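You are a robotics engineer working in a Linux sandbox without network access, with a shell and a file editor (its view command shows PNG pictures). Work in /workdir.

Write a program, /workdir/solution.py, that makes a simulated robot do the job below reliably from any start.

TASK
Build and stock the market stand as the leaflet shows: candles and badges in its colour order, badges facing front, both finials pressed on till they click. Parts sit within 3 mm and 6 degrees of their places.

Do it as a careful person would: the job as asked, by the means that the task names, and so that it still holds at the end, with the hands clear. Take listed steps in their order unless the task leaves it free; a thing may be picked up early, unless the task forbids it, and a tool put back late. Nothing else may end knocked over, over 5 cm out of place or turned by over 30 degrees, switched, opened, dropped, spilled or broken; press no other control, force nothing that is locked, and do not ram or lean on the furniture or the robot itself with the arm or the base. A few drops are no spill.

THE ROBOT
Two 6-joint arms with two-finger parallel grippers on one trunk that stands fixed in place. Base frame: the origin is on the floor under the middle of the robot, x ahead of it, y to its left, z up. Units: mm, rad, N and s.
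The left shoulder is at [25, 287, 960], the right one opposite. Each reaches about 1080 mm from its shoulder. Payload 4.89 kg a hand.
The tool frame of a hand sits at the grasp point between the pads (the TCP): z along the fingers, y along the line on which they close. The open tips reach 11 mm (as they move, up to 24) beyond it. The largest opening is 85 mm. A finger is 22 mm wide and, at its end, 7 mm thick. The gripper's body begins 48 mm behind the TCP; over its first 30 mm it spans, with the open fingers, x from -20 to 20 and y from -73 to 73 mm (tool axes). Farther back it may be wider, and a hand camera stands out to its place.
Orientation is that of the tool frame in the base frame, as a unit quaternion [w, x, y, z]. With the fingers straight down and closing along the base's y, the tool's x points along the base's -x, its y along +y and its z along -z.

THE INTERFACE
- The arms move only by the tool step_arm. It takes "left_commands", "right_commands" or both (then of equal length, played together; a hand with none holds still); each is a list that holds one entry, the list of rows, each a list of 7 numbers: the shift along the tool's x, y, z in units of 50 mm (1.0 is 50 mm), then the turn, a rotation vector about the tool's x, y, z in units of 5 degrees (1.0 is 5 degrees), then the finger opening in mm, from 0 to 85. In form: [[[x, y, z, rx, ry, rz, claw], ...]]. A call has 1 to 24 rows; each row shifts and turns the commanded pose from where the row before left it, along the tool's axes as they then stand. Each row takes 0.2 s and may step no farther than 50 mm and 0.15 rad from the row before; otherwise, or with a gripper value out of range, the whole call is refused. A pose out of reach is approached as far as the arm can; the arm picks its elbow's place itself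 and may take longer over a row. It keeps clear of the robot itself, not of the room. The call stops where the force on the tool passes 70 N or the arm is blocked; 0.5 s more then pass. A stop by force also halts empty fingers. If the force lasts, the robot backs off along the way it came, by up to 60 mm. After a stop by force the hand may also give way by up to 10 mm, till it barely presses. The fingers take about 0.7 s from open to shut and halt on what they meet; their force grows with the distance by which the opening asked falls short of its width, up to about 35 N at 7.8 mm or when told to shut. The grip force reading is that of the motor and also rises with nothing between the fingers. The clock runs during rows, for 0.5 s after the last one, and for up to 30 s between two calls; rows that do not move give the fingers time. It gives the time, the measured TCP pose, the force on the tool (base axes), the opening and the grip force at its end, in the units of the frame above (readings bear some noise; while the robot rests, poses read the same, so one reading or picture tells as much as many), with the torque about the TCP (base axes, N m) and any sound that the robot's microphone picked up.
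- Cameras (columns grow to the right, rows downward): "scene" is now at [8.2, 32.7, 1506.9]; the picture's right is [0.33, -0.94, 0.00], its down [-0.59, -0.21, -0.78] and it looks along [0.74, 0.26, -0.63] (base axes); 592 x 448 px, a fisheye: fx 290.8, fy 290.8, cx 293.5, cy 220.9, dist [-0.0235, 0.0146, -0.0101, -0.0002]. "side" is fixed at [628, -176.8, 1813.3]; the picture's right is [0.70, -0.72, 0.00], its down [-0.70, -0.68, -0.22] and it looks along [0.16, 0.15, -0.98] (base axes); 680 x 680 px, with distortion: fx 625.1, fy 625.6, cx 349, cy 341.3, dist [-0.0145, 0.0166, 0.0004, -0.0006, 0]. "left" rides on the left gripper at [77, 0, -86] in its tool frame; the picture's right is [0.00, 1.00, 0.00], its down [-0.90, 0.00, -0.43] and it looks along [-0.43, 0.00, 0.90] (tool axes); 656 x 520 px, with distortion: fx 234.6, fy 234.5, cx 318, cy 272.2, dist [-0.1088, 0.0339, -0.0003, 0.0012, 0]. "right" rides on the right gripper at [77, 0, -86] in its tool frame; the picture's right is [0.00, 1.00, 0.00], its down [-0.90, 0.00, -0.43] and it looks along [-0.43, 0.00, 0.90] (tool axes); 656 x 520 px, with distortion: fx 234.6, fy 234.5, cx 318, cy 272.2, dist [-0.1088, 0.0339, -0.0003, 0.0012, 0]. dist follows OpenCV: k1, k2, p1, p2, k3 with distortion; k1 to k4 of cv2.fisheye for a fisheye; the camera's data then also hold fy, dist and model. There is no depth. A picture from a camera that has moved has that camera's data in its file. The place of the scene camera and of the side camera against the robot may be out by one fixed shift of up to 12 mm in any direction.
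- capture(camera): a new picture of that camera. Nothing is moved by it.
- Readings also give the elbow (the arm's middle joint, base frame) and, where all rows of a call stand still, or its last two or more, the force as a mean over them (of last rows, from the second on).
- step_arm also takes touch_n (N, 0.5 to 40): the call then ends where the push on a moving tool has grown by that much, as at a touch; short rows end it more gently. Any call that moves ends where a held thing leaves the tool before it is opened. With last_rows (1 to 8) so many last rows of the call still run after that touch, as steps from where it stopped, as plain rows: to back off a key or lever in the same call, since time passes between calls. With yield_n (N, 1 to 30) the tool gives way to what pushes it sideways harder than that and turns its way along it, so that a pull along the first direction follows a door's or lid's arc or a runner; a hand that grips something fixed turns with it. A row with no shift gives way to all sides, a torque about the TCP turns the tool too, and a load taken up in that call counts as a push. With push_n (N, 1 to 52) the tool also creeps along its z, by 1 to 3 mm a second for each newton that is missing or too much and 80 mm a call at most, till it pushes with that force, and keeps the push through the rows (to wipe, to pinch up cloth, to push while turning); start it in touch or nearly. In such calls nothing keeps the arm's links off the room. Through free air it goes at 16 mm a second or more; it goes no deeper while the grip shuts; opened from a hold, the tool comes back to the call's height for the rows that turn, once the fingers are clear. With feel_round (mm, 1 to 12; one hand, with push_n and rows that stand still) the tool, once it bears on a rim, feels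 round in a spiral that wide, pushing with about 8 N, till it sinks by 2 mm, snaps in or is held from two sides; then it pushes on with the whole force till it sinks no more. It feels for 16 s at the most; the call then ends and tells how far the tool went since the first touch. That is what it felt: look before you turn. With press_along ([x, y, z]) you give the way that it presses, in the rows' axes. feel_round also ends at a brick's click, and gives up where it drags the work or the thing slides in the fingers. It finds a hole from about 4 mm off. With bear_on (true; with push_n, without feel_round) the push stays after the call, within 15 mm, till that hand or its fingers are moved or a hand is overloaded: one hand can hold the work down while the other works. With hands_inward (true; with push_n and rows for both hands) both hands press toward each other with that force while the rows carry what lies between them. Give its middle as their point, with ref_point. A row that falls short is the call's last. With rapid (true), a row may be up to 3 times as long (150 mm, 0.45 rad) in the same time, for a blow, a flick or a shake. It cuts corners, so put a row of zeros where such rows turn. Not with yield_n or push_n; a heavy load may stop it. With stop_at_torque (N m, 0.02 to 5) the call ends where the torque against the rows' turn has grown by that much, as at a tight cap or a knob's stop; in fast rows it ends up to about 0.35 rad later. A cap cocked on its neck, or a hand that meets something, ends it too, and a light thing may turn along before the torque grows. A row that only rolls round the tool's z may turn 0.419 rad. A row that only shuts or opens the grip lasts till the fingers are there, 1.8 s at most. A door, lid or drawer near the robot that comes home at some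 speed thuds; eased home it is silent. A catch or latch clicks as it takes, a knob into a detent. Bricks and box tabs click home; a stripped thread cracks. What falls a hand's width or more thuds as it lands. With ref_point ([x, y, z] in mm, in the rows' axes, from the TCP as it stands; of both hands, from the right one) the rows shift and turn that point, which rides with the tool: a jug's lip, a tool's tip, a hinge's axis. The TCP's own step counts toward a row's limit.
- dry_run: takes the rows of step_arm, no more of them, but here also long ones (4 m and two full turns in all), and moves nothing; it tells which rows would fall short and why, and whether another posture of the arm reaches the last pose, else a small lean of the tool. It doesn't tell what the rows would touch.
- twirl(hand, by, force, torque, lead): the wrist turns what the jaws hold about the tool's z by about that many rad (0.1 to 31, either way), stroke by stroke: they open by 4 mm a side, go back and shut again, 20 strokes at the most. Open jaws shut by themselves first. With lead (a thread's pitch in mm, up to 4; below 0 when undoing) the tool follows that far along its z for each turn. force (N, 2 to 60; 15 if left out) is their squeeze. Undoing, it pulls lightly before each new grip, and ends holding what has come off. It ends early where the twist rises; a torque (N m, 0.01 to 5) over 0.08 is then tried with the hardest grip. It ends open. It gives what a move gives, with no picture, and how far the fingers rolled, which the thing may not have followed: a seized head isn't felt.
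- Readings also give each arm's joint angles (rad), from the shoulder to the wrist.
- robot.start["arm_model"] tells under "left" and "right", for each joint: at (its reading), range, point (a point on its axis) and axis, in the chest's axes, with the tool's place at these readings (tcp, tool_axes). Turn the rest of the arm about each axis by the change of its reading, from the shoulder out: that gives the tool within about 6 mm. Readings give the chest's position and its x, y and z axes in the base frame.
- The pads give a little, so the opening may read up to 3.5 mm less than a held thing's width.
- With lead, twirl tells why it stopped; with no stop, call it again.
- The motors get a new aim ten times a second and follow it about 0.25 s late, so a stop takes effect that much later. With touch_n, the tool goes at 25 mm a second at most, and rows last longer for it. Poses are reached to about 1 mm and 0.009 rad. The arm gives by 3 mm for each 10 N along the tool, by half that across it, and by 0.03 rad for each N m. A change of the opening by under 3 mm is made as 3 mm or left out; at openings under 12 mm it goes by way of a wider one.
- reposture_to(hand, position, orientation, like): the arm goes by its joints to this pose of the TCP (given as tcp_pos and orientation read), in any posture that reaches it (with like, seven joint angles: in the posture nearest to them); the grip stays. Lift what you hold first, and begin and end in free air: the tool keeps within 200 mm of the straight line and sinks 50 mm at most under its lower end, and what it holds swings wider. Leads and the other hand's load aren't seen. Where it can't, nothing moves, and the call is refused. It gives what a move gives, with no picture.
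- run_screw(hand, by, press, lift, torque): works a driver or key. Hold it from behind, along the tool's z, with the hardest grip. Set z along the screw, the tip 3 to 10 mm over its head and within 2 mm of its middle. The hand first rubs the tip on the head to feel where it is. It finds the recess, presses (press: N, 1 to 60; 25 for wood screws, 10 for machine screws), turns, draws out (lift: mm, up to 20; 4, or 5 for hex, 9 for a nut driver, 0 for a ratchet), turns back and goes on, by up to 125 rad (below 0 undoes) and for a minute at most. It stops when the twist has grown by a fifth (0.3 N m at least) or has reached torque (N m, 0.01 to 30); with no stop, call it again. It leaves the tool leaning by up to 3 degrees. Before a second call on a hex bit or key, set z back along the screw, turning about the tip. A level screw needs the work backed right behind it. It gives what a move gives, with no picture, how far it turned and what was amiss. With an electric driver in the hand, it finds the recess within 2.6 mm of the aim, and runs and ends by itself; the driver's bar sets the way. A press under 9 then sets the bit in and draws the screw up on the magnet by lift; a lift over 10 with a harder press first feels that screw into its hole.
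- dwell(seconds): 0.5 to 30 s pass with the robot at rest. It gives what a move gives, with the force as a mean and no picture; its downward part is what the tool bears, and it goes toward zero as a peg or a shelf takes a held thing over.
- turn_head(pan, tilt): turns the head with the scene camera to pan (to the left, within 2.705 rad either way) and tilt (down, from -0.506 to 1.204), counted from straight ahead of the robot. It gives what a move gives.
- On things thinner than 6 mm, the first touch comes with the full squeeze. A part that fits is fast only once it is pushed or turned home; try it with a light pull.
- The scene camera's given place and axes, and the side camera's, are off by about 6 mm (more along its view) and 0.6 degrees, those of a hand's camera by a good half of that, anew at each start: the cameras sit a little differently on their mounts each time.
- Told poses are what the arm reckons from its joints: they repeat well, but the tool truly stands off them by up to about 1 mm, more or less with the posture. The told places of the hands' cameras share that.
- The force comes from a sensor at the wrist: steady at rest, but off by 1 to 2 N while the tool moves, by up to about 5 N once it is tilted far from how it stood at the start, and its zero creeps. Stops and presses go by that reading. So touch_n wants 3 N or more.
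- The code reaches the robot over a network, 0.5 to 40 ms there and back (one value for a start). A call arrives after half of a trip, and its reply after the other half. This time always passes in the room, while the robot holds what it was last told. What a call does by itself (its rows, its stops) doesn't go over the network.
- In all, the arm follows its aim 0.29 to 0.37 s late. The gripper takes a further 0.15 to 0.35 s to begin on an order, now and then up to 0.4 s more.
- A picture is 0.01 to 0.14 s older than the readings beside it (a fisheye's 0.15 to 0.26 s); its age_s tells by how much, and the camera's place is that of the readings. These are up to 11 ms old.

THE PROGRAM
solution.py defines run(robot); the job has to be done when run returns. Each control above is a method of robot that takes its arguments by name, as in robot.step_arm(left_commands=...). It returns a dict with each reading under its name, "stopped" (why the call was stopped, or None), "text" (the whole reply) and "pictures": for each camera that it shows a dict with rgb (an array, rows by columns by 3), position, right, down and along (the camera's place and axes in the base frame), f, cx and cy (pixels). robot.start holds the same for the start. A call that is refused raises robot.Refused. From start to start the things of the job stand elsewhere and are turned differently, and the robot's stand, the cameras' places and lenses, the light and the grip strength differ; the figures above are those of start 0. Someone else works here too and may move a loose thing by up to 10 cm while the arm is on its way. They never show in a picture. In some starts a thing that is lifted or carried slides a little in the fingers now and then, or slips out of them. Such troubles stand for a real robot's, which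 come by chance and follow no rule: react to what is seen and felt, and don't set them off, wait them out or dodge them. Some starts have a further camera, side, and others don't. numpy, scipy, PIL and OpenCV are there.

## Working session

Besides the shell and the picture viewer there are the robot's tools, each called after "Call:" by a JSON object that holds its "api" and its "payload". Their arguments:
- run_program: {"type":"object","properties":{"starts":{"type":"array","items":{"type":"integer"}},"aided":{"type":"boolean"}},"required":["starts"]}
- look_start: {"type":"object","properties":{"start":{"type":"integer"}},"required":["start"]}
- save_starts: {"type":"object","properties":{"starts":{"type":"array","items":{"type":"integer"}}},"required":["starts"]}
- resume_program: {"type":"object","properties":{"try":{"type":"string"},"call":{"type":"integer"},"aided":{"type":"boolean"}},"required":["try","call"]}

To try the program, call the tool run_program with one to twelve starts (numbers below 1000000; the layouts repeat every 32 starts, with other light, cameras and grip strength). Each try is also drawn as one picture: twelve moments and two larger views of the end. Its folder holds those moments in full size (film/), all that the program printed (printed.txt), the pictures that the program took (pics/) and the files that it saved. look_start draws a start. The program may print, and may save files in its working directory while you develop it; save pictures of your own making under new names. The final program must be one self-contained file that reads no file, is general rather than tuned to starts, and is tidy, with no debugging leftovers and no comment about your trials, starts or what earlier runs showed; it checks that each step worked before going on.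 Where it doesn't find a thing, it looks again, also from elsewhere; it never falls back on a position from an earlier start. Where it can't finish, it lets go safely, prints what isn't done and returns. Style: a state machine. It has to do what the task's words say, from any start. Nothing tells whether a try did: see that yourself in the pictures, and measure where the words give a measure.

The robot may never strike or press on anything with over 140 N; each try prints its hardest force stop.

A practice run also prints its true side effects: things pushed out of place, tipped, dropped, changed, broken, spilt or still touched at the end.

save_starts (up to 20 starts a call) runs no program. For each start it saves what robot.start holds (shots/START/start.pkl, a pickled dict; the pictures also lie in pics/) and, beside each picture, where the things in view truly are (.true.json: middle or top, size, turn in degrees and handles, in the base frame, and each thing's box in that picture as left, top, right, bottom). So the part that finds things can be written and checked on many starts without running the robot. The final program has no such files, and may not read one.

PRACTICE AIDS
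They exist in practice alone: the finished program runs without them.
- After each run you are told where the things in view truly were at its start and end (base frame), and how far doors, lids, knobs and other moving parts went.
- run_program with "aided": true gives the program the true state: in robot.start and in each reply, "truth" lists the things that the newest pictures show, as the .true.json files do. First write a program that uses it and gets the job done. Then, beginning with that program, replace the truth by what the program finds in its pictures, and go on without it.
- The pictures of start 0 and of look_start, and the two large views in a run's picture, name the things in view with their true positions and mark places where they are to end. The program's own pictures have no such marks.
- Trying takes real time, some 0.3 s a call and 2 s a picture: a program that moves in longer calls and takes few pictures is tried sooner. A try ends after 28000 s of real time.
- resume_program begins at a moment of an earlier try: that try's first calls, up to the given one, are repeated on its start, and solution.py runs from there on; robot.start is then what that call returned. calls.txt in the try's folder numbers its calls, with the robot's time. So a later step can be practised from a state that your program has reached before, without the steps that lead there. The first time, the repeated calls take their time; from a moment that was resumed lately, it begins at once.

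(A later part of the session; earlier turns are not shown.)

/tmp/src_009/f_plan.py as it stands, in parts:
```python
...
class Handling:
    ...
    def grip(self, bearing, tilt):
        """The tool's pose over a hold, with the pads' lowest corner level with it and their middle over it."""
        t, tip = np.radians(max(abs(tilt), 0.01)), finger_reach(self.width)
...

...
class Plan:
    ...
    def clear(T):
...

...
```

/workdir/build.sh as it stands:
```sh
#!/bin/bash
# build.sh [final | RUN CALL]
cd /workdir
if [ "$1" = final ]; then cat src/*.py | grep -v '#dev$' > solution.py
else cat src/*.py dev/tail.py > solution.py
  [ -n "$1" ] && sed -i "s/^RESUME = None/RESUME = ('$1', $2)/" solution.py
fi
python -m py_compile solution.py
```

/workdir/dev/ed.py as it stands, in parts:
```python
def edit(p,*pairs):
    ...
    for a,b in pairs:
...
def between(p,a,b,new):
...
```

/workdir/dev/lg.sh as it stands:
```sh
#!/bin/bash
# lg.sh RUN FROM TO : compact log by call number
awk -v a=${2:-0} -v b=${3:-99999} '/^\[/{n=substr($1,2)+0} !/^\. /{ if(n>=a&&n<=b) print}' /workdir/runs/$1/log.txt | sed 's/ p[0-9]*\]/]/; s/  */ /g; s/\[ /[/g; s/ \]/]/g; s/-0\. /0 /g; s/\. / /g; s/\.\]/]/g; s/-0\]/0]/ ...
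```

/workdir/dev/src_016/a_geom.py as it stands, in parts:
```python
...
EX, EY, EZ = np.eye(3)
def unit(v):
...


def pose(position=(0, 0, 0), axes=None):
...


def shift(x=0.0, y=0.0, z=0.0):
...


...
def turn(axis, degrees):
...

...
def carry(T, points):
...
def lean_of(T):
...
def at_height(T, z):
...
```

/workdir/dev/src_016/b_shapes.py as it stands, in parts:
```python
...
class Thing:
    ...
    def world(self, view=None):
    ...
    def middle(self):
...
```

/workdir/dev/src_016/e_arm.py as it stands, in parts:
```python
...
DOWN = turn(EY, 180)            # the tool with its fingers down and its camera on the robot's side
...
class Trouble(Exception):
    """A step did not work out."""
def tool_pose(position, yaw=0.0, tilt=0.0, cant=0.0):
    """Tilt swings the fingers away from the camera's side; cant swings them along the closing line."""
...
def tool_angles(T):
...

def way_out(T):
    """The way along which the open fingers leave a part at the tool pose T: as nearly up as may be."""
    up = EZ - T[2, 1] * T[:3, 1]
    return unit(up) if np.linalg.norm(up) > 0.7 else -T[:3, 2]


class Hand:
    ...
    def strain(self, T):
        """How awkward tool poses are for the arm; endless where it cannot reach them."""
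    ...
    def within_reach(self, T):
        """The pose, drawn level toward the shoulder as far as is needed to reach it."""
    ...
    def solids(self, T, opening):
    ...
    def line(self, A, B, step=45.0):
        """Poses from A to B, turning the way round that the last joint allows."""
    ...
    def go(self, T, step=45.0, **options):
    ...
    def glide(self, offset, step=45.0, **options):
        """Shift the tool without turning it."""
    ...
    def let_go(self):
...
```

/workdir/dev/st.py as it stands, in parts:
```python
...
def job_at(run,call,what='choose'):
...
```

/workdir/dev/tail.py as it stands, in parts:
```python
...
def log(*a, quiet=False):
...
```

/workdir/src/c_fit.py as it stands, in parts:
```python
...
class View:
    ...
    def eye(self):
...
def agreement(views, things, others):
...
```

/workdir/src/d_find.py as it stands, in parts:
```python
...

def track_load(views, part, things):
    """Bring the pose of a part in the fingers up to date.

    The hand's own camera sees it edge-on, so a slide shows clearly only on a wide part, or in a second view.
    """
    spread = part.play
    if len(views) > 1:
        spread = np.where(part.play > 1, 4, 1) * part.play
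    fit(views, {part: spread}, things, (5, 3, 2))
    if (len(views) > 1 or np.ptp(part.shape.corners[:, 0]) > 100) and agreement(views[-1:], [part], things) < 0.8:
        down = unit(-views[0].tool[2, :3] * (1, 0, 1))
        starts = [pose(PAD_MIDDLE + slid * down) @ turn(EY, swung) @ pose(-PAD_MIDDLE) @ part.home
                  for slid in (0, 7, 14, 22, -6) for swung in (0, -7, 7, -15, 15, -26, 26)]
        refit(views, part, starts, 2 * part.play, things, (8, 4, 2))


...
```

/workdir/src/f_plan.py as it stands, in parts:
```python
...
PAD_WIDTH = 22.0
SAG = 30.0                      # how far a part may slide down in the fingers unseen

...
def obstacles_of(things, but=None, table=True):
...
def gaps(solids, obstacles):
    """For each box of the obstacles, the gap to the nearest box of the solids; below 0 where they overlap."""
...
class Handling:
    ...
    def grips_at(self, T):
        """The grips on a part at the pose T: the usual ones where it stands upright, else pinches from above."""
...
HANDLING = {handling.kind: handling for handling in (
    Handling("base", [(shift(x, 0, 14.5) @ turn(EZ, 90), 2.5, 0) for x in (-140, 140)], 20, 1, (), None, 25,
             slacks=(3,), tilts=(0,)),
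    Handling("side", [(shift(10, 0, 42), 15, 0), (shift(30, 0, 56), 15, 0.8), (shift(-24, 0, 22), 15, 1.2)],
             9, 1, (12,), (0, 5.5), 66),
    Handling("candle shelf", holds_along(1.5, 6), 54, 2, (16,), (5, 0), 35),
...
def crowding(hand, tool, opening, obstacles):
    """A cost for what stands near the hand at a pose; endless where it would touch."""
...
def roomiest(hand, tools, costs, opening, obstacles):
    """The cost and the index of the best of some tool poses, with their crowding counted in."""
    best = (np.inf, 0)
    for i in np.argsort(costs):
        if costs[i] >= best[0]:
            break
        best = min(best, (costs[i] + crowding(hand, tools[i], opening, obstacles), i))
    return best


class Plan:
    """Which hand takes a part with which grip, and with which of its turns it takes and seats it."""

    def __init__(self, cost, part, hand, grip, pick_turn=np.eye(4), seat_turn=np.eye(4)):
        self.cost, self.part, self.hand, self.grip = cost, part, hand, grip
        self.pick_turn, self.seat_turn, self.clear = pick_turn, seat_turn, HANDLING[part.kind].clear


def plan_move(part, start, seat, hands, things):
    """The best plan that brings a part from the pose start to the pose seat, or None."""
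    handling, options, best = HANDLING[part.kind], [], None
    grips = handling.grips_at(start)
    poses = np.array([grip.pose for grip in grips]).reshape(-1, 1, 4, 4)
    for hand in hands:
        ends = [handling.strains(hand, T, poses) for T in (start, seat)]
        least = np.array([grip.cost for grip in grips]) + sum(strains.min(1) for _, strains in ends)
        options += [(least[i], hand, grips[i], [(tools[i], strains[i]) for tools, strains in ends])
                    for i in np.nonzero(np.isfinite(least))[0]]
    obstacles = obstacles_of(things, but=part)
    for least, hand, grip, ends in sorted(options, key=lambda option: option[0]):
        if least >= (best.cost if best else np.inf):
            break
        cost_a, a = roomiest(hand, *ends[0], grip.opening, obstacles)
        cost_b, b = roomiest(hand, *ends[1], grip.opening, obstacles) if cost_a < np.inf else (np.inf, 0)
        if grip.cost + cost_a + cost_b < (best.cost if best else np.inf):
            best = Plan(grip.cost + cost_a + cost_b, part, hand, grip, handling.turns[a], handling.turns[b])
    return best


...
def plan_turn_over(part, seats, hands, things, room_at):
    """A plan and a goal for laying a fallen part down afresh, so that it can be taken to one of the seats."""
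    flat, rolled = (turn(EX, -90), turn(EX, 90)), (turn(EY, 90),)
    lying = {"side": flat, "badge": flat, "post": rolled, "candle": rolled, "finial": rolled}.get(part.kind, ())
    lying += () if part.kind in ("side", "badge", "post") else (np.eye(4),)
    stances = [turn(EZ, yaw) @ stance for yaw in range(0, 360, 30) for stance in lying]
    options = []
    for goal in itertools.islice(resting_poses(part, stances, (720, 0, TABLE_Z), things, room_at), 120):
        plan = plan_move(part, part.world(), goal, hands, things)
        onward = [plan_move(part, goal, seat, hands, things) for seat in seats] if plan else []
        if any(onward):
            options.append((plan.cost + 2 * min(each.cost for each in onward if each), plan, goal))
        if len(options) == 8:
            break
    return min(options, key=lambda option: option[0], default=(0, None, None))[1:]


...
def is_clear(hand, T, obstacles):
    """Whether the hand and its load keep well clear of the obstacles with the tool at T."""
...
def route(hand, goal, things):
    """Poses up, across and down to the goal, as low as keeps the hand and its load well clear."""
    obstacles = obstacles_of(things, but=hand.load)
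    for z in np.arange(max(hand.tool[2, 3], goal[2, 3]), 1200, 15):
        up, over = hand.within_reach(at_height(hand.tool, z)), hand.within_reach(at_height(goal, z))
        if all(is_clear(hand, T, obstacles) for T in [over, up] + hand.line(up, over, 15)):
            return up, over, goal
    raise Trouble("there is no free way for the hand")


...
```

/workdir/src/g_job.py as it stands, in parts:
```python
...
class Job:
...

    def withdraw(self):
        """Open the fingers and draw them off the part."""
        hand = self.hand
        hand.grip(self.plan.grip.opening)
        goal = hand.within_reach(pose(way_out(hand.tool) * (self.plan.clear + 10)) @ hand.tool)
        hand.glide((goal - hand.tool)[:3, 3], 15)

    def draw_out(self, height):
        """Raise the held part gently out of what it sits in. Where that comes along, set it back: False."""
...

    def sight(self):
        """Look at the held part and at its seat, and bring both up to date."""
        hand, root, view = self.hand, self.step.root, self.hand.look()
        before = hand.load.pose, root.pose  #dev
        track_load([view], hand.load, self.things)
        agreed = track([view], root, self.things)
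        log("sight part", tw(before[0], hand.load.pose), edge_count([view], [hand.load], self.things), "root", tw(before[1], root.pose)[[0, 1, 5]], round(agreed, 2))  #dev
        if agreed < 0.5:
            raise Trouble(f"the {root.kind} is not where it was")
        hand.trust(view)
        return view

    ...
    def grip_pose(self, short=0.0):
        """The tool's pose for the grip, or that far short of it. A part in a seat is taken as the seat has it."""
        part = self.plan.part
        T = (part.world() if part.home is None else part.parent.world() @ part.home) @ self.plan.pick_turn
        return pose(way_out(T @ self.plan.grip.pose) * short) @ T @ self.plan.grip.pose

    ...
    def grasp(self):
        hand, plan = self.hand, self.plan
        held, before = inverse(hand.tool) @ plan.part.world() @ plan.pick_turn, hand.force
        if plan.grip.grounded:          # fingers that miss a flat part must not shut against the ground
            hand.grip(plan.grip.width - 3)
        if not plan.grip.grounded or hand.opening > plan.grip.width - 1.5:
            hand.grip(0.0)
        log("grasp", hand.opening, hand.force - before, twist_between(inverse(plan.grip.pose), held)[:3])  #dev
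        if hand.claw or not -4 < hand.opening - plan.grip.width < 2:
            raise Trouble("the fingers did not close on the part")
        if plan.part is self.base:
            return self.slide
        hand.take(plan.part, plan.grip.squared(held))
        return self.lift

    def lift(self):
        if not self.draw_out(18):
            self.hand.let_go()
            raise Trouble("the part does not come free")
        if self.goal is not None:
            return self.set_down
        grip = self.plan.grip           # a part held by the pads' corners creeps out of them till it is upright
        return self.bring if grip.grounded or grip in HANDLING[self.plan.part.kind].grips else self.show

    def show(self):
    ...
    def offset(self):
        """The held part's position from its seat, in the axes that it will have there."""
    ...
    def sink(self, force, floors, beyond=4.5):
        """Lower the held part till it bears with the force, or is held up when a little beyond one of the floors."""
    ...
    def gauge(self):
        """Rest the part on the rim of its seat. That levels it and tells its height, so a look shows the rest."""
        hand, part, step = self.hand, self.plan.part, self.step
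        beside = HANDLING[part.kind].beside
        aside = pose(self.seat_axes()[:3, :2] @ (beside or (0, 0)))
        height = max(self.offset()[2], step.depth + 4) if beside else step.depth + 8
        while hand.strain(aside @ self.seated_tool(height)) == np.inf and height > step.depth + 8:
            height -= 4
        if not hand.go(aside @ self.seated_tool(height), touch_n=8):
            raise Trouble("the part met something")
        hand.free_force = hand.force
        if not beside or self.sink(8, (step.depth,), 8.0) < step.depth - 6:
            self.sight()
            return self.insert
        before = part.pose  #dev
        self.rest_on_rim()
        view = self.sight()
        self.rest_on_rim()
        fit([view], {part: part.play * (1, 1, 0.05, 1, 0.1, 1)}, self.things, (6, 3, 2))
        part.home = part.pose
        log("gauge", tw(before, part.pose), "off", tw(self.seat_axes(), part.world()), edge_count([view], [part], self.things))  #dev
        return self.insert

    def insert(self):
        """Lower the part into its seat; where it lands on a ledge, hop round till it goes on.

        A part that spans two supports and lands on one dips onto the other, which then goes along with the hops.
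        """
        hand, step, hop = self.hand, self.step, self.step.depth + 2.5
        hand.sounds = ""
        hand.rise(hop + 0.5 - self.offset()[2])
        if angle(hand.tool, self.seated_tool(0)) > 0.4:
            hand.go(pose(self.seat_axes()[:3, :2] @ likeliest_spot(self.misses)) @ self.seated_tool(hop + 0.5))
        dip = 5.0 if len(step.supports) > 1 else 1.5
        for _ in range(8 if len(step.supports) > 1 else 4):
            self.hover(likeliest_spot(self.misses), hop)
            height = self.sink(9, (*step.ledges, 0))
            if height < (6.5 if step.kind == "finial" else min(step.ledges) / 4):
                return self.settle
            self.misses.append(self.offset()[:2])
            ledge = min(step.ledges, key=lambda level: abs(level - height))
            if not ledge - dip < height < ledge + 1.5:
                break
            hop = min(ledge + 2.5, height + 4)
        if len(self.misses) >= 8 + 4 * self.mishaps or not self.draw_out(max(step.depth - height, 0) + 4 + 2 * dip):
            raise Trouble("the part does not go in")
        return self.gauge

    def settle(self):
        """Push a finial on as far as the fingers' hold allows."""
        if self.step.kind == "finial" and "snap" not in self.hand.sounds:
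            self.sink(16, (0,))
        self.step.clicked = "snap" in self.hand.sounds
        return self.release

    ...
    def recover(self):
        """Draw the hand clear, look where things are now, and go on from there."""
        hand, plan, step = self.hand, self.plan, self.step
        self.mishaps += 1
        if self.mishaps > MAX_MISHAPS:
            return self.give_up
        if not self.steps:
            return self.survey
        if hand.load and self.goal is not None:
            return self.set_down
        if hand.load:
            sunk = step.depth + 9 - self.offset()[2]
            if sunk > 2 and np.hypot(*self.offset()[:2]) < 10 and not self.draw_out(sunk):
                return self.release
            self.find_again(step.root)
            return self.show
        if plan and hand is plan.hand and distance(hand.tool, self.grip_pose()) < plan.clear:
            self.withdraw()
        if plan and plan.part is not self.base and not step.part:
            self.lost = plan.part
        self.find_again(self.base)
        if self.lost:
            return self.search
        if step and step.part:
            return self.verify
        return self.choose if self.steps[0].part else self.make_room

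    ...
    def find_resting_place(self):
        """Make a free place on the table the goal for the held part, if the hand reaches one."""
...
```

```bash
cd /workdir; cat > /tmp/lat.py <<'E'
import re,sys,glob,numpy as np,collections
np.set_printoptions(suppress=True,precision=1)
num=lambda s:[float(x) for x in re.findall(r'-?\d+\.?\d*',s)]
out=[]
for f in sorted(glob.glob('/workdir/runs/01[2-7]*/log.txt')):
    cur=None;yaw=0
    for l in open(f):
        l=re.sub(r'^(\. )?\[(\d+) \S+ \S+\] ',r'\2 ',l.strip()); c,_,l=l.partition(' ')
        if l.startswith(('again base','calibrate')): yaw=num(l)[3]
        if l.startswith('=='):
            w=l.split(); kind=w[2]; cur=[] if kind==sys.argv[1] and w[-1]=='base' else None
        elif cur is not None and l.startswith('sink 9'):
            v=num(l)
            if 'TOUCH' in l or v[-1]>2.2:
                a=np.radians(yaw+90*(kind=='side')); R=np.array([[np.cos(a),np.sin(a)],[-np.sin(a),np.cos(a)]])
                if v[3]<2.2:
                    for m in cur: out.append(np.r_[np.array(v[1:3])-m[:2],m[2:]])
                    cur=None
                else: cur.append(np.r_[v[1:4],R@v[4:6],v[6],'TOUCH' in l])
        elif cur is not None and l.startswith('gauge'): cur=[]
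out=np.array(out); print(len(out))
for o in out[np.argsort(out[:,2])]: print('to go',o[:2],'h',o[2],'F',o[3:6],'T'*int(o[6]))
E
python /tmp/lat.py badge | awk 'NR%2==1'
```

```text
70
to go [-1.5  0.1] h 8.3 F [-0.6  0.2  0. ] T
to go [0.2 0.4] h 8.5 F [ 0.5 -0.4  7.4] 
to go [-2.3  0.5] h 8.6 F [ 0.6 -1.6  6.7] 
to go [1.6 0.8] h 8.6 F [-0.9 -0.5  5.6] 
to go [-3.5 -0.4] h 8.6 F [-0.1 -1.3  6.9] 
to go [0.5 1.4] h 8.6 F [-1.1 -1.3  7. ] 
to go [0.6 0.3] h 8.7 F [ 0.6 -1.   8.2] 
to go [ 0.1 -0.8] h 8.7 F [ 0.  -1.2  6.9] 
to go [-0.9 -0.2] h 8.7 F [ 0.7 -1.3  7.5] 
to go [-0.8  0.8] h 8.7 F [ 1.  -0.3  7.7] 
to go [-0.5  1.4] h 8.8 F [ 1.4 -0.4  6.9] 
to go [-1.1  0.7] h 8.8 F [ 1.  -0.6  7.3] 
to go [ 0.8 -1.1] h 8.8 F [-0.9 -1.1  7.3] 
to go [0.8 1.3] h 8.8 F [ 0.9 -1.3  7.6] 
to go [-0.6 -0.8] h 8.9 F [0.1 0.1 0.9] T
to go [0.5 0.9] h 8.9 F [-0.9 -0.5  6.8] 
to go [-0.9  1.4] h 9.0 F [-0.9  0.5  7.2] 
to go [ 0.2 -0.9] h 9.0 F [-1.2 -2.4  8.1] 
to go [0.5 1. ] h 9.0 F [ 0.3 -0.   7.7] 
to go [2.9 0.5] h 9.0 F [-0.4  1.   0.7] T
to go [ 0.5 -1.2] h 9.0 F [-0.2 -0.5  7.8] 
to go [-1.9 -0.7] h 9.0 F [-0.1 -0.7  6.7] 
to go [-0.3  0.4] h 9.1 F [ 0.6 -1.   8.3] 
to go [0.7 0.9] h 9.1 F [-0.   0.1  1.1] T
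to go [-0.1  1.1] h 9.1 F [-0.4 -1.2  7.3] 
to go [ 1.1 -1.5] h 9.2 F [0.6 0.6 8.1] 
to go [-1.9 -0.6] h 9.2 F [1.1 0.3 8.2] 
to go [ 0.3 -0.5] h 9.2 F [ 1.3 -0.2  7.3] 
to go [-0.9 -0.5] h 9.2 F [ 0.3 -1.2  8.7] 
to go [-0.5 -0.5] h 9.3 F [0.1 0.4 0.7] T
to go [-0.3  0.1] h 9.3 F [-0.8 -0.3  6.4] 
to go [-1.3 -0.3] h 9.4 F [-0.7 -0.   1. ] T
to go [ 1.  -0.3] h 9.5 F [ 1.3  0.4 10. ] 
to go [ 0.8 -0.2] h 12.1 F [ 0.1 -1.   2.9] 
to go [1.7 0.5] h 12.5 F [-0.3 -0.7  2.5] 
```

```bash
cd /workdir; python dev/ins.py badge,sign '01[3-7]*' | tail -n +9 | awk 'length>150' | cut -c1-300
```

```text
013_start132 195 badge 16.0 True (0.1 -0.0 8.3) (-1.2 0.2 8.4) (0.3 0.4 8.7) (-1.1 -1.4 8.7) | (1.4 0.3 7.4) | (-0.9 -0.6 9.0) (0.9 -0.6 8.9) (-1.2 1.5 8.9) (0.2 -0.1 9.1) | (-0.2 0.9 8.9) (0.1 -2.1 9.0) (-0.2 0.1 8.8) (-0.0 -1.5 9.0) | (1.5 1.4 8.7) (-3.2 -0.6 8.6) (-2.1 -0.2 8.3) (2.8 0.2 -0.2)
013_start133 224 badge 8.0 True (-0.2 0.5 9.1) (0.8 -1.1 7.5) (-0.7 0.5 9.1) (-0.8 0.2 9.3) | (0.3 -0.1 9.1) (2.0 0.5 9.0) (-1.0 -1.4 8.9) (0.7 1.2 9.1) | (0.9 -0.1 9.2) (-1.0 -0.4 0.3)
013_start133 536 sign 24.0 True (0.8 0.3 46.3) (-1.1 0.6 42.3) (0.3 -1.0 33.8) (-0.2 0.3 33.6) (-0.5 -0.3 33.4) (1.3 -0.3 34.3) (-0.6 -0.2 32.8) (0.4 1.1 4.6) | (-2.2 -0.4 43.9) (-1.6 -0.4 42.7) (1.1 0.7 42.5) (-0.8 -0.9 42.7) (0.3 -0.1 42.8) (-0.2 1.0 42.5) (0.9 -0.4 42.7) (2.1 0.1 42.6) | (1.2 -0.
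013_start138 215 badge 8.0 False (0.6 0.3 8.7) (-0.3 -0.2 8.7) (-1.1 1.1 8.9) (1.5 -0.4 9.0) | (-0.7 -0.7 8.9) (0.5 -0.7 8.8) (-0.2 1.3 9.0) (-1.3 -0.9 8.8) | (-1.5 0.2 9.0) (1.4 1.2 8.9) (-0.0 -0.0 8.5) (-0.5 0.5 8.5) | (1.7 0.9 9.2) (1.0 -0.9 8.7) (-1.4 -1.7 9.0) (0.1 -1.5 8.9) | (0.0 -0.1 8.4) (-
014_start144 427 badge -0.0 True (0.5 0.0 9.3) (-1.4 0.5 9.0) (0.3 -1.4 9.2) (-1.3 0.6 8.7) | (-0.1 -0.7 9.3) (-0.4 0.4 9.1) (1.7 0.1 9.0) (-1.4 -0.7 9.1) | (1.1 1.1 0.1)
014_start147 954 sign 32.0 True (-0.7 -0.2 33.4) (-0.4 0.5 33.8) (0.4 -0.2 33.7) (0.2 0.9 33.6) (1.2 0.7 33.9) (0.7 0.0 33.7) (-2.6 -0.4 33.8) (-0.4 -0.8 33.5) | (0.2 -0.4 34.8) (-0.7 -0.3 34.9) (-0.2 0.7 34.0) (0.6 0.2 33.9) (2.6 -0.1 36.7) (-1.0 0.3 36.6) (1.0 -0.6 36.6) (1.3 0.9 36.9) | (-0.0 -1.
014_start151 315 badge 8.0 True (0.6 -0.1 8.7) (-0.8 0.2 8.6) (0.2 -0.5 6.8) | (1.0 1.3 8.9) (-0.6 0.1 8.9) (1.0 0.9 8.9) (-0.2 1.6 8.9) | (-1.0 -0.6 9.0) (1.9 -0.1 -0.1)
015_start152 373 badge 42.0 True (-0.2 0.1 12.2) (0.8 0.0 12.0) (-0.9 -0.9 12.0) (-0.7 0.9 12.2) | (0.2 -1.0 11.9) (0.3 0.8 11.8) (-2.4 -0.3 11.8) (-0.9 -0.1 12.0) | (1.9 -0.4 11.9) (0.8 1.7 12.0) (2.5 -0.0 11.9) (-0.0 0.6 11.8) | (2.0 0.2 12.1) (-1.5 0.3 12.1) (1.1 -0.9 12.1) (1.1 1.9 12.1) | (-0.1
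015_start152 601 badge 42.0 True (0.4 0.6 12.4) (0.1 -0.2 12.2) (-1.8 -0.0 12.0) (0.2 0.8 12.1) | (-0.2 0.1 12.3) (0.8 -0.0 12.3) (-1.4 -1.2 12.2) (-0.1 1.1 12.2) | (-0.3 -0.6 12.2) (-1.4 0.5 12.1) (0.9 -0.2 12.1) (0.9 -0.3 12.1) | (1.7 0.4 12.1) (-0.4 -2.2 12.0) (-0.9 -0.1 12.0) (1.2 -2.3 11.9) | (
015_start155 440 badge 34.0 True (-0.2 -0.6 12.1) (-0.2 0.5 11.9) (0.9 -0.3 12.2) (-1.1 0.2 12.0) | (0.2 1.3 11.6) (1.6 0.4 11.7) (0.2 0.6 11.7) (-1.4 -1.2 11.8) | (1.2 -0.1 12.0) (0.2 -0.6 12.1) (-1.2 2.1 11.0) (-2.0 0.1 12.1) | (-1.0 0.7 11.9) (1.9 -2.1 11.9) (-0.2 -1.2 12.0) (1.2 -1.2 12.1) | (0.
015_start155 1121 badge 58.0 True (0.3 -0.3 9.1) (-1.2 0.2 8.9) (0.1 0.4 8.9) (1.5 -0.5 9.0) | (-0.1 -0.7 9.4) (0.5 0.1 9.2) (-0.7 -0.6 9.3) (0.8 0.8 9.5) | (-1.0 1.2 -0.1)
015_start156 351 badge 50.0 True (0.0 0.2 9.5) (-1.1 -0.6 9.5) (0.8 0.2 9.4) (0.9 -0.3 9.5) | (-1.4 0.9 9.3) (0.1 -1.1 9.3) (-1.0 0.6 9.1) (0.1 1.4 9.0) | (-0.3 0.3 9.2) (1.7 0.2 9.3) (-1.3 -0.8 9.3) (0.8 -0.7 9.0) | (-2.2 -0.0 9.1) (2.3 0.9 9.6) (0.6 1.3 9.2) (-0.9 -0.7 9.5) | (1.8 -1.1 9.5) (0.6 0
017_start160 534 badge 42.0 True (-0.4 0.2 12.2) (1.1 -0.8 12.2) (0.6 1.0 12.2) (-0.0 -0.4 12.2) | (1.0 1.0 11.9) (-1.3 -0.3 10.4) | (1.2 -0.2 11.9) (-2.2 0.9 12.0) (-0.1 0.7 12.1) (-0.1 -1.0 12.2) | (-0.7 1.1 11.9) (2.1 -0.1 12.0) (-1.6 -0.3 12.0) (1.2 -0.2 12.0) | (-0.7 -1.0 12.2) (-1.3 1.2 -0.3)
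017_start163 615 badge 42.0 True (-0.1 0.1 12.1) (0.9 -0.2 12.1) (-2.2 0.2 12.2) (-0.5 -0.2 12.1) | (0.1 0.6 12.2) (-1.4 -0.1 12.2) (1.3 -1.7 12.2) (-0.6 -0.8 12.3) | (1.5 0.8 11.8) (-1.8 0.3 11.7) (-0.1 1.6 12.0) (1.1 -2.1 -0.7)
017_start165 385 badge 42.0 True (-0.4 -0.3 12.0) (0.5 0.1 12.3) (-0.9 0.0 12.0) (0.1 0.0 12.2) | (1.8 -0.0 12.0) (0.2 1.7 11.8) (1.1 -1.8 11.7) (0.5 -0.3 -0.4)
017_start165 629 badge 42.0 True (-0.2 0.3 11.8) (1.0 -0.7 12.1) (-1.2 -0.2 11.8) (1.1 0.4 11.7) | (-0.3 -0.3 12.0) (-0.4 0.6 11.8) (0.3 -0.7 12.1) (0.1 0.7 -0.5)
017_start166 270 badge 42.0 True (0.1 0.1 12.5) (-1.1 -0.2 12.7) (0.7 -0.1 12.5) (0.3 1.3 12.6) | (0.4 -0.8 12.0) (-1.0 1.1 11.9) (1.4 0.0 11.9) (-2.1 -1.8 11.7) | (-0.8 -0.9 12.5) (0.6 0.4 12.5) (-1.0 -0.2 12.3) (-0.1 0.3 12.2) | (-0.3 0.2 12.1) (1.0 -0.5 12.2) (-0.0 1.2 -0.2)
```

```bash
cd /workdir; cat dev/ed.py; cat > /tmp/e1.py <<'E'
exec(open('dev/ed.py').read())
edit('src/f_plan.py',
('''class Plan:
''','''def is_roofed(hand, tool, opening, load, clear, obstacles):
    """Whether something bars the hand's way down to a pose, or its way up from there with the load, a solid."""
    over = pose(way_out(tool) * clear) @ tool
    lifts = [shift(z=z) for z in range(20, 181, 20)]
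    hands = [solid for T in [over] + [lift @ T for lift in lifts for T in (tool, over)]
             for solid in hand.solids(T, opening)]
    loads = [(lift @ load[0], load[1]) for lift in lifts]
    return gaps(hands, obstacles).min() < 0.5 or gaps(loads, obstacles).min() < -2


class Plan:
'''),
('''        if grip.cost + cost_a + cost_b < (best.cost if best else np.inf):
            best = Plan(''','''        if grip.cost + cost_a + cost_b >= (best.cost if best else np.inf):
            continue
        if part.parent or not is_roofed(hand, ends[0][0][a], grip.opening, (start, part.shape.boxes), handling.clear,
                                        obstacles):
            best = Plan('''),
('''    """Poses up, across and down to the goal, as low as keeps the hand and its load well clear."""
''','''    """Poses up, across and down to the goal, as low as keeps the hand and its load well clear.

    A hand that leans far is raised towards upright while it turns, as the wrist could not follow otherwise.
    """
'''),
('''        up, over = hand.within_reach(at_height(hand.tool, z)), hand.within_reach(at_height(goal, z))
        if all(is_clear(hand, T, obstacles) for T in [over, up] + hand.line(up, over, 15)):
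            return up, over, goal
''','''        stops = [hand.within_reach(at_height(T, z)) for T in (hand.tool, goal)]
        if any(lean_of(T @ DOWN) > 50 and hand.strain(T) == np.inf for T in hand.line(*stops)[1:-1]):
            stops[1:1] = [hand.within_reach(tool_pose(T[:3, 3], *tool_angles(T) * (1, 0.5, 0.5))) for T in stops]
        if all(is_clear(hand, T, obstacles) for A, B in zip(stops, stops[1:]) for T in [B, A] + hand.line(A, B, 15)):
            return stops + [goal]
'''))
edit('src/d_find.py',
('''def track_load(views, part, things):
    """Bring the pose of a part in the fingers up to date.
''','''def track_load(views, part, things, resting=False):
    """Bring the pose of a part in the fingers up to date. Unless it is resting, it may have slid and swung far.
'''),
('''    if (len(views) > 1 or np.ptp(part.shape.corners[:, 0]) > 100) and agreement(views[-1:], [part], things) < 0.8:
''','''    telling = len(views) > 1 or np.ptp(part.shape.corners[:, 0]) > 100
    if telling and not resting and agreement(views[-1:], [part], things) < 0.8:
'''))
edit('src/g_job.py',
('    def sight(self):\n','    def sight(self, resting=False):\n'),
('track_load([view], hand.load, self.things)','track_load([view], hand.load, self.things, resting)'),
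('''        if agreed < 0.5:
            raise Trouble(f"the {root.kind} is not where it was")
        hand.trust''','''        if agreed < (0.5 if root is self.base else 0.3):
            raise Trouble(f"the {root.kind} is not where it was")
        hand.trust'''),
('view = self.sight()','view = self.sight(resting=True)'),
('''        if hand.load and self.goal is not None:
            return''','''        if hand.load and self.goal is not None and self.find_resting_place():
            return'''),
('''            height = self.sink(9, (*step.ledges, 0))
            if height < (6.5 if step.kind == "finial" else min(step.ledges) / 4):
''','''            height = self.sink(9, (*step.ledges, 0), 7.5 if step.kind == "side" else 4.5)
            if height < {"finial": 6.5, "side": 4.5}.get(step.kind, min(step.ledges) / 4):
'''),
('''        """Push a finial on as far as the fingers' hold allows."""
        if self.step.kind == "finial" and "snap" not in self.hand.sounds:
            self.sink(16, (0,))
''','''        """Push a finial, or a side that sticks, on as far as the fingers' hold allows."""
        kind = self.step.kind
        if (kind == "finial" and "snap" not in self.hand.sounds) or (kind == "side" and self.offset()[2] > 2.2):
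            self.sink(16, (0,))
'''))
E
python /tmp/e1.py && ./build.sh && python /tmp/fake.py | tail -3; cat /tmp/st1.txt /tmp/st2.txt; cat /tmp/h4.py
```

```text
def edit(p,*pairs):
    p='/workdir/src/'+p; s=open(p).read()
    for a,b in pairs:
        assert s.count(a)==1,(p,a,s.count(a)); s=s.replace(a,b)
    open(p,'w').write(s)
def between(p,a,b,new):
    p='/workdir/src/'+p; s=open(p).read(); i=s.index(a); j=s.index(b,i) if b else len(s); open(p,'w').write(s[:i]+new+s[j:])
exec(open('/workdir/dev/st.py').read())
ims=[]
for run,call in [(152,880),(153,190),(153,670),(153,740),(154,570),(157,440),(157,680),(157,850),(157,1265)]+[(155,340),(155,940),(156,930)][:int(sys.argv[1])]:
    J,part=job_at(f'015_start{run}',call); t=time.time()
    if not part.parent: rest(part,J.things)
    nx=J.choose(); p=J.plan; S=[]
    if nx==J.nudge:
        n=plan_nudge(part,J.hands,J.things,J.area,1); txt='NONE'
        if n: h,T,sk,d=n; txt=f'nudge {h.name[0]} {tool_angles(T).round()[:2]} {sk}'; S=[(T,finger_boxes(0),(0,0,255)),(pose(d)@part.world(),part.shape.boxes,(255,255,255))]
    else:
        a=part.world()@p.pick_turn@p.grip.pose; S=[(a,finger_boxes(p.grip.opening),(0,0,0))]
        txt=('turn' if J.goal is not None else J.step.root.kind)+f' w{p.grip.width} l{180-lean_of(a):.0f} c{p.cost:.0f}'
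    ims.append(sketch(J,part,S,text=f"{run}:{J.call} {txt} {time.time()-t:.0f}s",r=110,k=1.5))
grid(ims,3)Traceback (most recent call last):
  File "/tmp/e1.py", line 2, in <module>
    edit('src/f_plan.py',
    ~~~~^^^^^^^^^^^^^^^^^
    ('''class Plan:
    ^^^^^^^^^^^^^^^
    ...<31 lines>...
                return stops + [goal]
                ^^^^^^^^^^^^^^^^^^^^^
    '''))
    ^^^^^
  File "<string>", line 2, in edit
FileNotFoundError: [Errno 2] No such file or directory: '/workdir/src/src/f_plan.py'
```

```bash
cd /workdir; sed -i "s#edit('src/#edit('#" /tmp/e1.py; python /tmp/e1.py && ./build.sh && python /tmp/fake.py | tail -3; cat /tmp/st1.txt /tmp/st2.txt
```

```text
[0 0s p0] verify [0. 0. 0. 0. 0. 0.] (0, 0) 1
[0 0s p0] inspect [(1.0, 1), (1.0, 1), (1.0, 1), (1.0, 1), (1.0, 1), (1.0, 1), (1.0, 1), (1.0, 1), (1.0, 1), (1.0, 1), (1.0, 1), (1.0, 1), (1.0, 1), (1.0, 1), (1.0, 1), (1.0, 1), (1.0, 1)]
The stand is built and stocked.
```

```bash
cd /workdir; for i in $(seq 55); do [ $(cat /tmp/st1.txt /tmp/st2.txt | wc -l) -ge 4 ] && break; sleep 10; done; cat /tmp/st1.txt /tmp/st2.txt
```

```text
017_start161 25 {'calls': 831, 't': 1512.4, 'pics': 182}
017_start163 20 {'calls': 862, 't': 1238.2, 'pics': 147}
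017_start162 28 {'calls': 799, 't': 1391.0, 'pics': 182}
017_start164 20 {'calls': 836, 't': 1253.0, 'pics': 187}
```

```bash
cd /workdir; grep "met something" runs/017_start162/log.txt | head -3; sed -e "s/^for run,call in .*/for run,call in eval(sys.argv[1]):/; s/015_start/017_start/" /tmp/h4.py > /tmp/h5.py; sed -i 's/S=\[(a,finger_boxes(p.grip.opening),(0,0,0))\]/S=[(a,finger_boxes(p.grip.opening),(0,0,0)),(a,HAND_BODY[[0,2]],(255,0,0))]/; s/r=110,k=1.5/r=140,k=1.2/' /tmp/h5.py; python /tmp/h5.py "[(161,310),(161,365),(161,440),(162,250),(162,400),(162,500)]"; ls v
```

```text
[258 416s p59] TROUBLE descend the fingers met something
[278 460s p65] TROUBLE descend the fingers met something
[298 502s p71] TROUBLE descend the fingers met something
a.png
b.png
c.png
cal0.pkl
sheet0.png
sheet1.png
sheet2.png
sheet3.png
```

View /workdir/v/a.png

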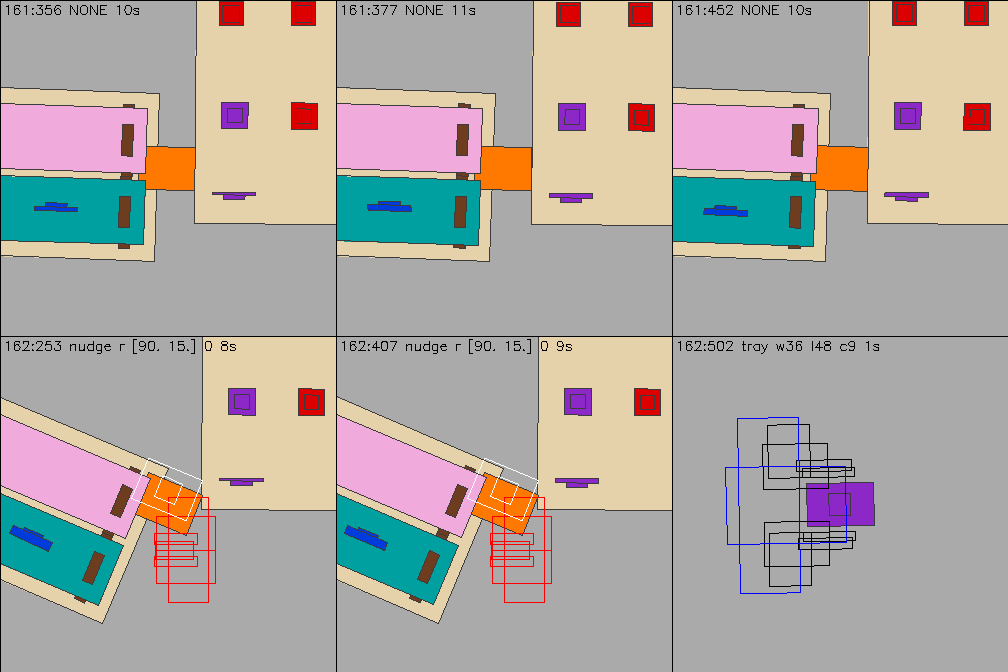

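```bash
cd /workdir; bash dev/lg.sh 017_start162 225 300
```

```text
[225 348s] grasp 5.6 [1.7 0.2 0.6] [-0.4 0.5 0.4]
[228 355s] DROP orange badge 112 [699.7 -166.4 960.3]
[229 356s] > heard: thud
[230 358s] TROUBLE bring dev drop
[235 363s] again base [723.2 -0.6 740] 67.1 [-0.3 0.2 0 0 0 0.1] 1 0.94
[246 377s] search [670.3 -155.3 961.2] 0.12 (26, 194)
[253 392s] found [699.3 -166.1 757.5] [0.3 0.8 0.5] [0.2 0.5 -0.9]
[253 392s] == orange badge right [90 91 0] 13.2 [820 -72 741]
[258 416s] TROUBLE descend the fingers met something
[263 422s] again base [723.3 -0.5 740] 67.1 [0.1 -0.1 0 0 0 0] 1 1.0
[266 426s] again tray [838.9 -314.6 740] -90.4 [-0.1 -0.5 0 0 0 -0.1] 1 1.0
[273 436s] search [699 -166.2 757.6] 0.99 (214, 220)
[273 436s] == orange badge right [90 91 0] 12.9 [820 -72 741]
[278 460s] TROUBLE descend the fingers met something
[283 467s] again base [723.4 -0.2 740] 67.0 [0.3 0 0 0 0 0] 1 0.91
[286 471s] again tray [839.1 -314.7 740] -90.4 [0.1 0.2 0 0 0 0] 1 1.0
[293 481s] search [699 -166.2 757.3] 0.99 (215, 220)
[293 481s] == orange badge right [90 91 0] 12.6 [820 -72 741]
[298 502s] TROUBLE descend the fingers met something
```

```bash
cd /workdir; cat > /tmp/e2.py <<'E'
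exec(open('dev/ed.py').read())
edit('e_arm.py',
('''def way_out(T):
    """The way along which the open fingers leave a part at the tool pose T: as nearly up as may be."""
    up = EZ - T[2, 1] * T[:3, 1]
    return unit(up) if np.linalg.norm(up) > 0.7 else -T[:3, 2]
''','''def way_out(T, slant):
    """The way along which the open fingers leave a part at the tool pose T: so many degrees off the steepest."""
    up = EZ - T[2, 1] * T[:3, 1]
    return carry(turn(T[:3, 1], slant), unit(up) if np.linalg.norm(up) > 0.7 else -T[:3, 2])
'''))
between('f_plan.py','def is_roofed','def plan_move','''def free_slant(hand, tool, opening, load, clear, obstacles):
    """The slant of a free way for the hand down to a pose, and up from there with the load; None if there is none."""
    for slant in (0, 20, -20, 40, -40):
        over = way_out(tool, slant) * clear
        moves = [pose(share * over + z * EZ) for share in (0, 0.5) for z in (0, FIRST_LIFT)][1:]
        moves += [pose(over + z * EZ) for z in range(0, 181, 20)]
        if (gaps([solid for move in moves for solid in hand.solids(move @ tool, opening)], obstacles).min() > 0.5
                and gaps([(move @ load[0], load[1]) for move in moves], obstacles).min() > -1):
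            return slant
    return None


class Plan:
    """Which hand takes a part with which grip and from which slant, and with which of its turns it is taken and seated."""

    def __init__(self, cost, part, hand, grip, slant=0, pick_turn=np.eye(4), seat_turn=np.eye(4)):
        self.cost, self.part, self.hand, self.grip, self.slant = cost, part, hand, grip, slant
        self.pick_turn, self.seat_turn, self.clear = pick_turn, seat_turn, HANDLING[part.kind].clear


''')
between('f_plan.py','        if part.parent or not is_roofed','    return best\n\n\ndef resting','''        load = start, part.shape.boxes
        slant = 0 if part.parent else free_slant(hand, ends[0][0][a], grip.opening, load, handling.clear, obstacles)
        if slant is not None:
            best = Plan(grip.cost + cost_a + cost_b, part, hand, grip, slant, handling.turns[a], handling.turns[b])
''')
edit('f_plan.py',('SAG = 30.0 ','FIRST_LIFT = 18.0               # frees a part from its place in the tray or on the rack\nSAG = 30.0 '))
edit('g_job.py',
('def withdraw(self):','def withdraw(self, slant=0):'),
('way_out(hand.tool) *','way_out(hand.tool, slant) *'),
('''        return pose(way_out(T @ self.plan.grip.pose) * short) @ T @ self.plan.grip.pose''','''        return pose(way_out(T @ self.plan.grip.pose, self.plan.slant) * short) @ T @ self.plan.grip.pose'''),
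('''< plan.clear:
            self.withdraw()''','''< plan.clear:
            self.withdraw(plan.slant)'''),
('''        hand = self.hand
        if not (hand.go(self.grip_pose(self.plan.clear), 25) and''','''        hand, guard = self.hand, {"touch_n": 6} if lean_of(self.plan.part.world()) > 6 else {}
        if not (hand.go(self.grip_pose(self.plan.clear), 25, **guard) and'''),
('''        if not self.draw_out(18):
            self.hand.let_go()
            raise Trouble("the part does not come free")
''','''        hand, plan = self.hand, self.plan
        if not self.draw_out(FIRST_LIFT):
            hand.let_go()
            raise Trouble("the part does not come free")
        away = way_out(hand.tool, plan.slant) * plan.clear
        if np.hypot(*away[:2]) > 5:
            hand.glide(away, 5.0, touch_n=6)
'''),
('''        grip = self.plan.grip           # a part held by the pads' corners creeps out of them till it is upright
        return self.bring if grip.grounded or grip in HANDLING[self.plan.part.kind].grips else self.show
''','''        # A part held by the pads' corners creeps out of them till it is upright, so there is no time to show it.
        return self.bring if plan.grip.grounded or plan.grip in HANDLING[plan.part.kind].grips else self.show
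'''))
E
python /tmp/e2.py && ./build.sh && python /tmp/fake.py | tail -1;  python /tmp/h5.py "[(161,310),(161,365),(161,440),(162,250),(162,400),(162,500)]"; cp v/a.png v/b.png; python /tmp/h4.py 3
```

```text
The stand is built and stocked.
```

View /workdir/v/b.png

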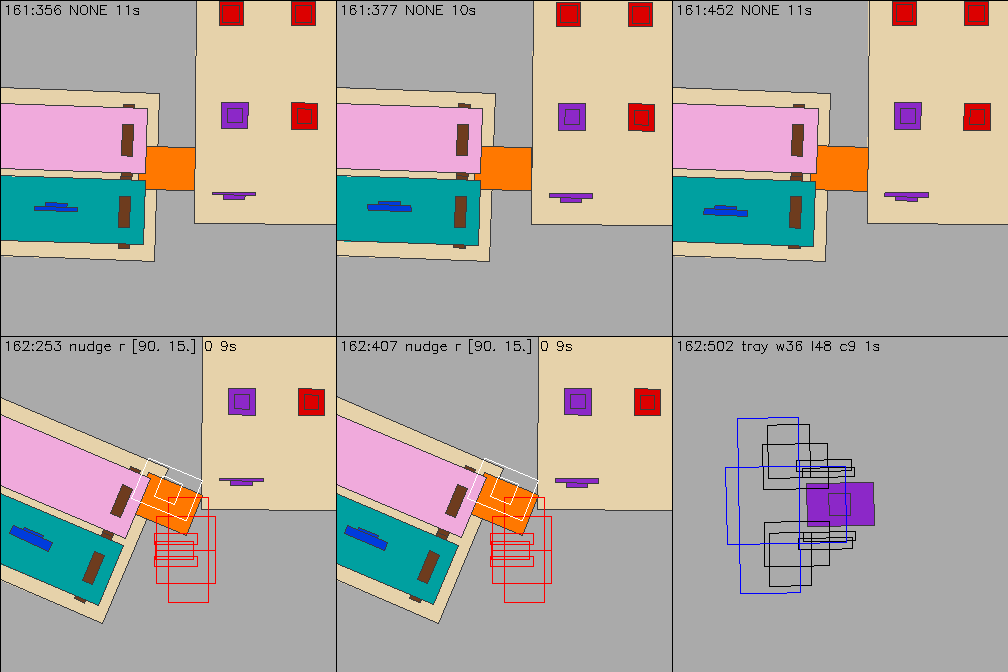

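View /workdir/v/a.png

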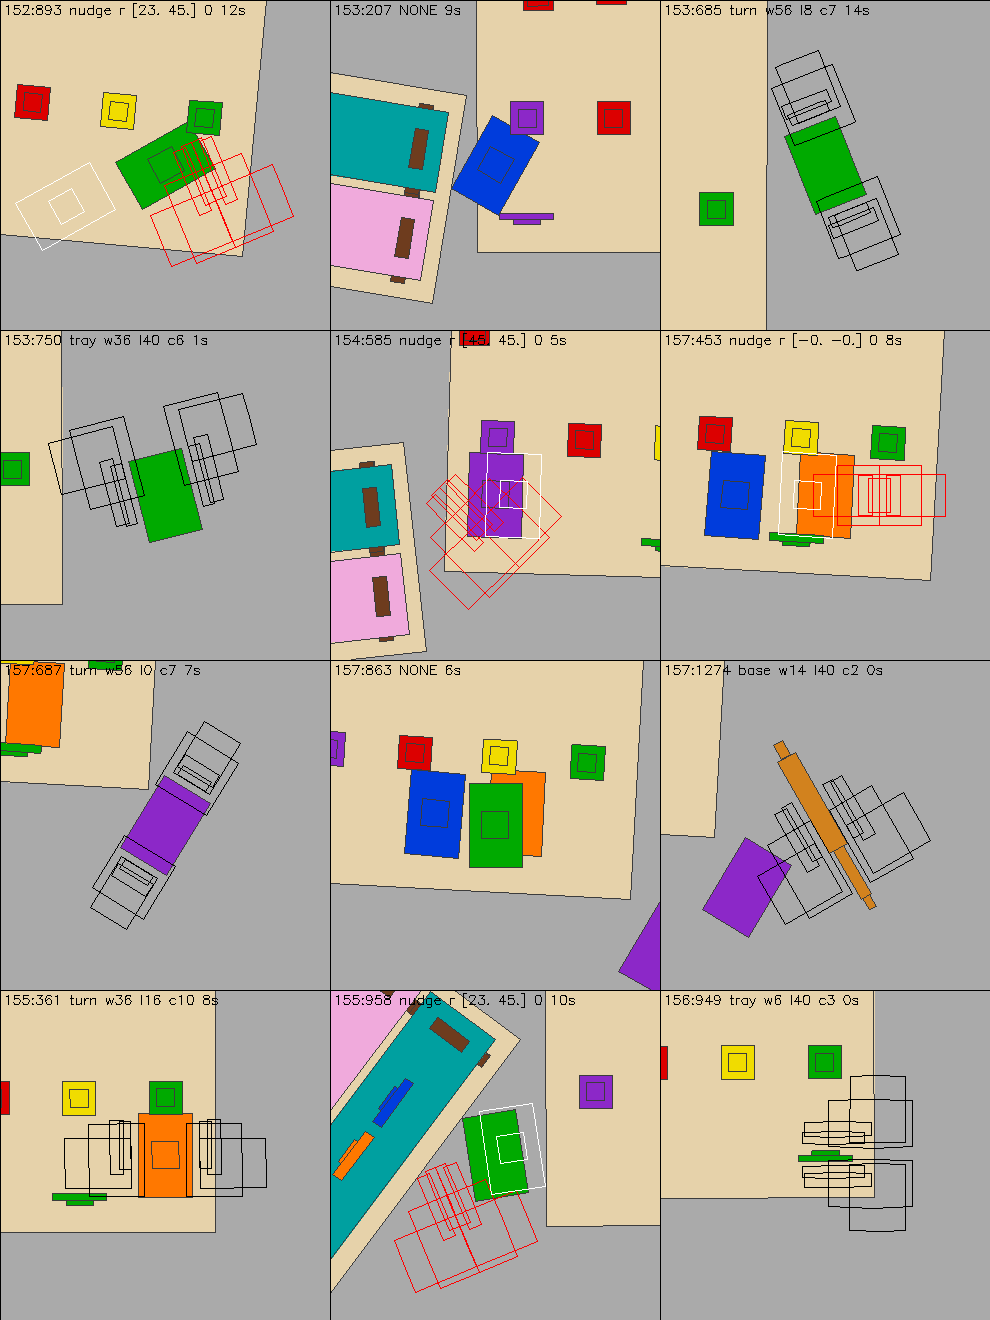

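```bash
cd /workdir; cat > /tmp/h6.py <<'E'
exec(open('/workdir/dev/st.py').read())
for run,call in ((161,310),(162,250)):
  J,part=job_at(f'017_start{run}',call); ob=obstacles_of(J.things,but=part)
  names=['table']+[str(t) for t in J.things if t is not part for b in t.shape.boxes]
  T=part.world(); print(T[:3,:3].round(2),part.middle())
  g=gaps([part.solid()],ob); print([(names[i],g[i].round(1)) for i in np.argsort(g)[:3]])
  for grip in HANDLING['badge'].grips_at(T):
    tool=T@grip.pose
    for h in J.hands[1:]:
        if h.strain(tool)<np.inf and crowding(h,tool,grip.opening,ob)<np.inf:
            s=''
            for slant in (0,20,-20,40,-40):
                over=way_out(tool,slant)*45
                moves = [pose(share * over + z * EZ) for share in (0, 0.5) for z in (0, FIRST_LIFT)][1:]+[pose(over + z * EZ) for z in range(0, 181, 20)]
                a=gaps([solid for move in moves for solid in h.solids(move @ tool, grip.opening)], ob); b=gaps([(m@T,part.shape.boxes) for m in moves],ob)
                s+=f' | {names[a.argmin()][:6]} {a.min():.0f} {names[b.argmin()][:6]} {b.min():.0f}'
            print(grip.width,tool_angles(tool).round(),s)
E
python /tmp/h6.py | cut -c1-200 | head -50
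```

```text
[[-1.  -0.  -0. ]
 [ 0.   0.6 -0.8]
 [ 0.  -0.8 -0.6]] [ 719.3 -164.2  759.3]
[('wood tray', np.float64(-0.2)), ('table', np.float64(0.1)), ('wood base', np.float64(1.4))]
36 [-91. -24.  -1.]  | pink c -0 teal b -5 | pink c 2 purple 2 | teal b -14 brown  -9 | purple -7 wood t 1 | teal b -24 pink c -13
36 [89. 24.  1.]  | pink c -0 teal b -5 | teal b -14 brown  -9 | red ca 1 purple 2 | teal b -24 pink c -13 | purple -7 wood t 1
36 [-91. -24.  -1.]  | pink c -5 teal b -5 | pink c -3 purple 2 | teal b -18 brown  -9 | pink c -3 wood t 1 | teal b -25 pink c -13
36 [89. 24.  1.]  | pink c -5 teal b -5 | teal b -18 brown  -9 | pink c -3 purple 2 | teal b -25 pink c -13 | pink c -3 wood t 1
36 [-91. -32.  -1.]  | pink c -6 teal b -5 | pink c -6 purple 2 | teal b -17 brown  -9 | pink c -6 wood t 1 | teal b -23 pink c -13
36 [89. 32.  1.]  | pink c -6 teal b -5 | teal b -17 brown  -9 | pink c -6 purple 2 | teal b -23 pink c -13 | pink c -6 wood t 1
[[ 0.9  0.2  0.3]
 [-0.4  0.5  0.8]
 [-0.  -0.9  0.5]] [ 699.3 -166.1  757.5]
[('wood tray', np.float64(-0.7)), ('wood base', np.float64(0.5)), ('table', np.float64(0.5))]
36 [-112.  -24.   -1.]  | pink c 0 pink c -1 | pink c 2 wood t 2 | pink c -6 pink c -7 | purple -1 wood t 2 | pink c -15 pink c -10
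36 [68. 24.  1.]  | pink c 0 pink c -1 | pink c -6 pink c -7 | pink c 2 wood t 2 | pink c -15 pink c -10 | purple -1 wood t 2
36 [-112.  -32.   -1.]  | pink c -5 pink c -1 | pink c -4 wood t 2 | pink c -12 pink c -7 | pink c -4 wood t 2 | pink c -14 pink c -10
36 [-112.  -24.   -1.]  | pink c -6 pink c -1 | pink c -4 wood t 2 | pink c -12 pink c -7 | pink c -4 wood t 2 | pink c -14 pink c -10
36 [68. 24.  1.]  | pink c -6 pink c -1 | pink c -12 pink c -7 | pink c -4 wood t 2 | pink c -14 pink c -10 | pink c -4 wood t 2
36 [68. 32.  1.]  | pink c -5 pink c -1 | pink c -12 pink c -7 | pink c -4 wood t 2 | pink c -14 pink c -10 | pink c -4 wood t 2
36 [-112.  -32.   -1.]  | pink c -7 pink c -1 | pink c -6 wood t 2 | pink c -12 pink c -7 | pink c -6 wood t 2 | pink c -16 pink c -10
36 [68. 32.  1.]  | pink c -7 pink c -1 | pink c -12 pink c -7 | pink c -6 wood t 2 | pink c -16 pink c -10 | pink c -6 wood t 2
```

```bash
cd /workdir; python - <<'E'
exec(open('dev/ed.py').read())
edit('f_plan.py',('plan = plan_move(part, part.world(), goal, hands, things)','plan = plan_move(part, part.world(), shift(z=3) @ goal, hands, things)     # the finger tips may land first'))
E
./build.sh; python /tmp/h5.py "[(161,310),(161,365),(161,440),(162,250),(162,400),(162,500)]"
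```

```text
(no output)
```

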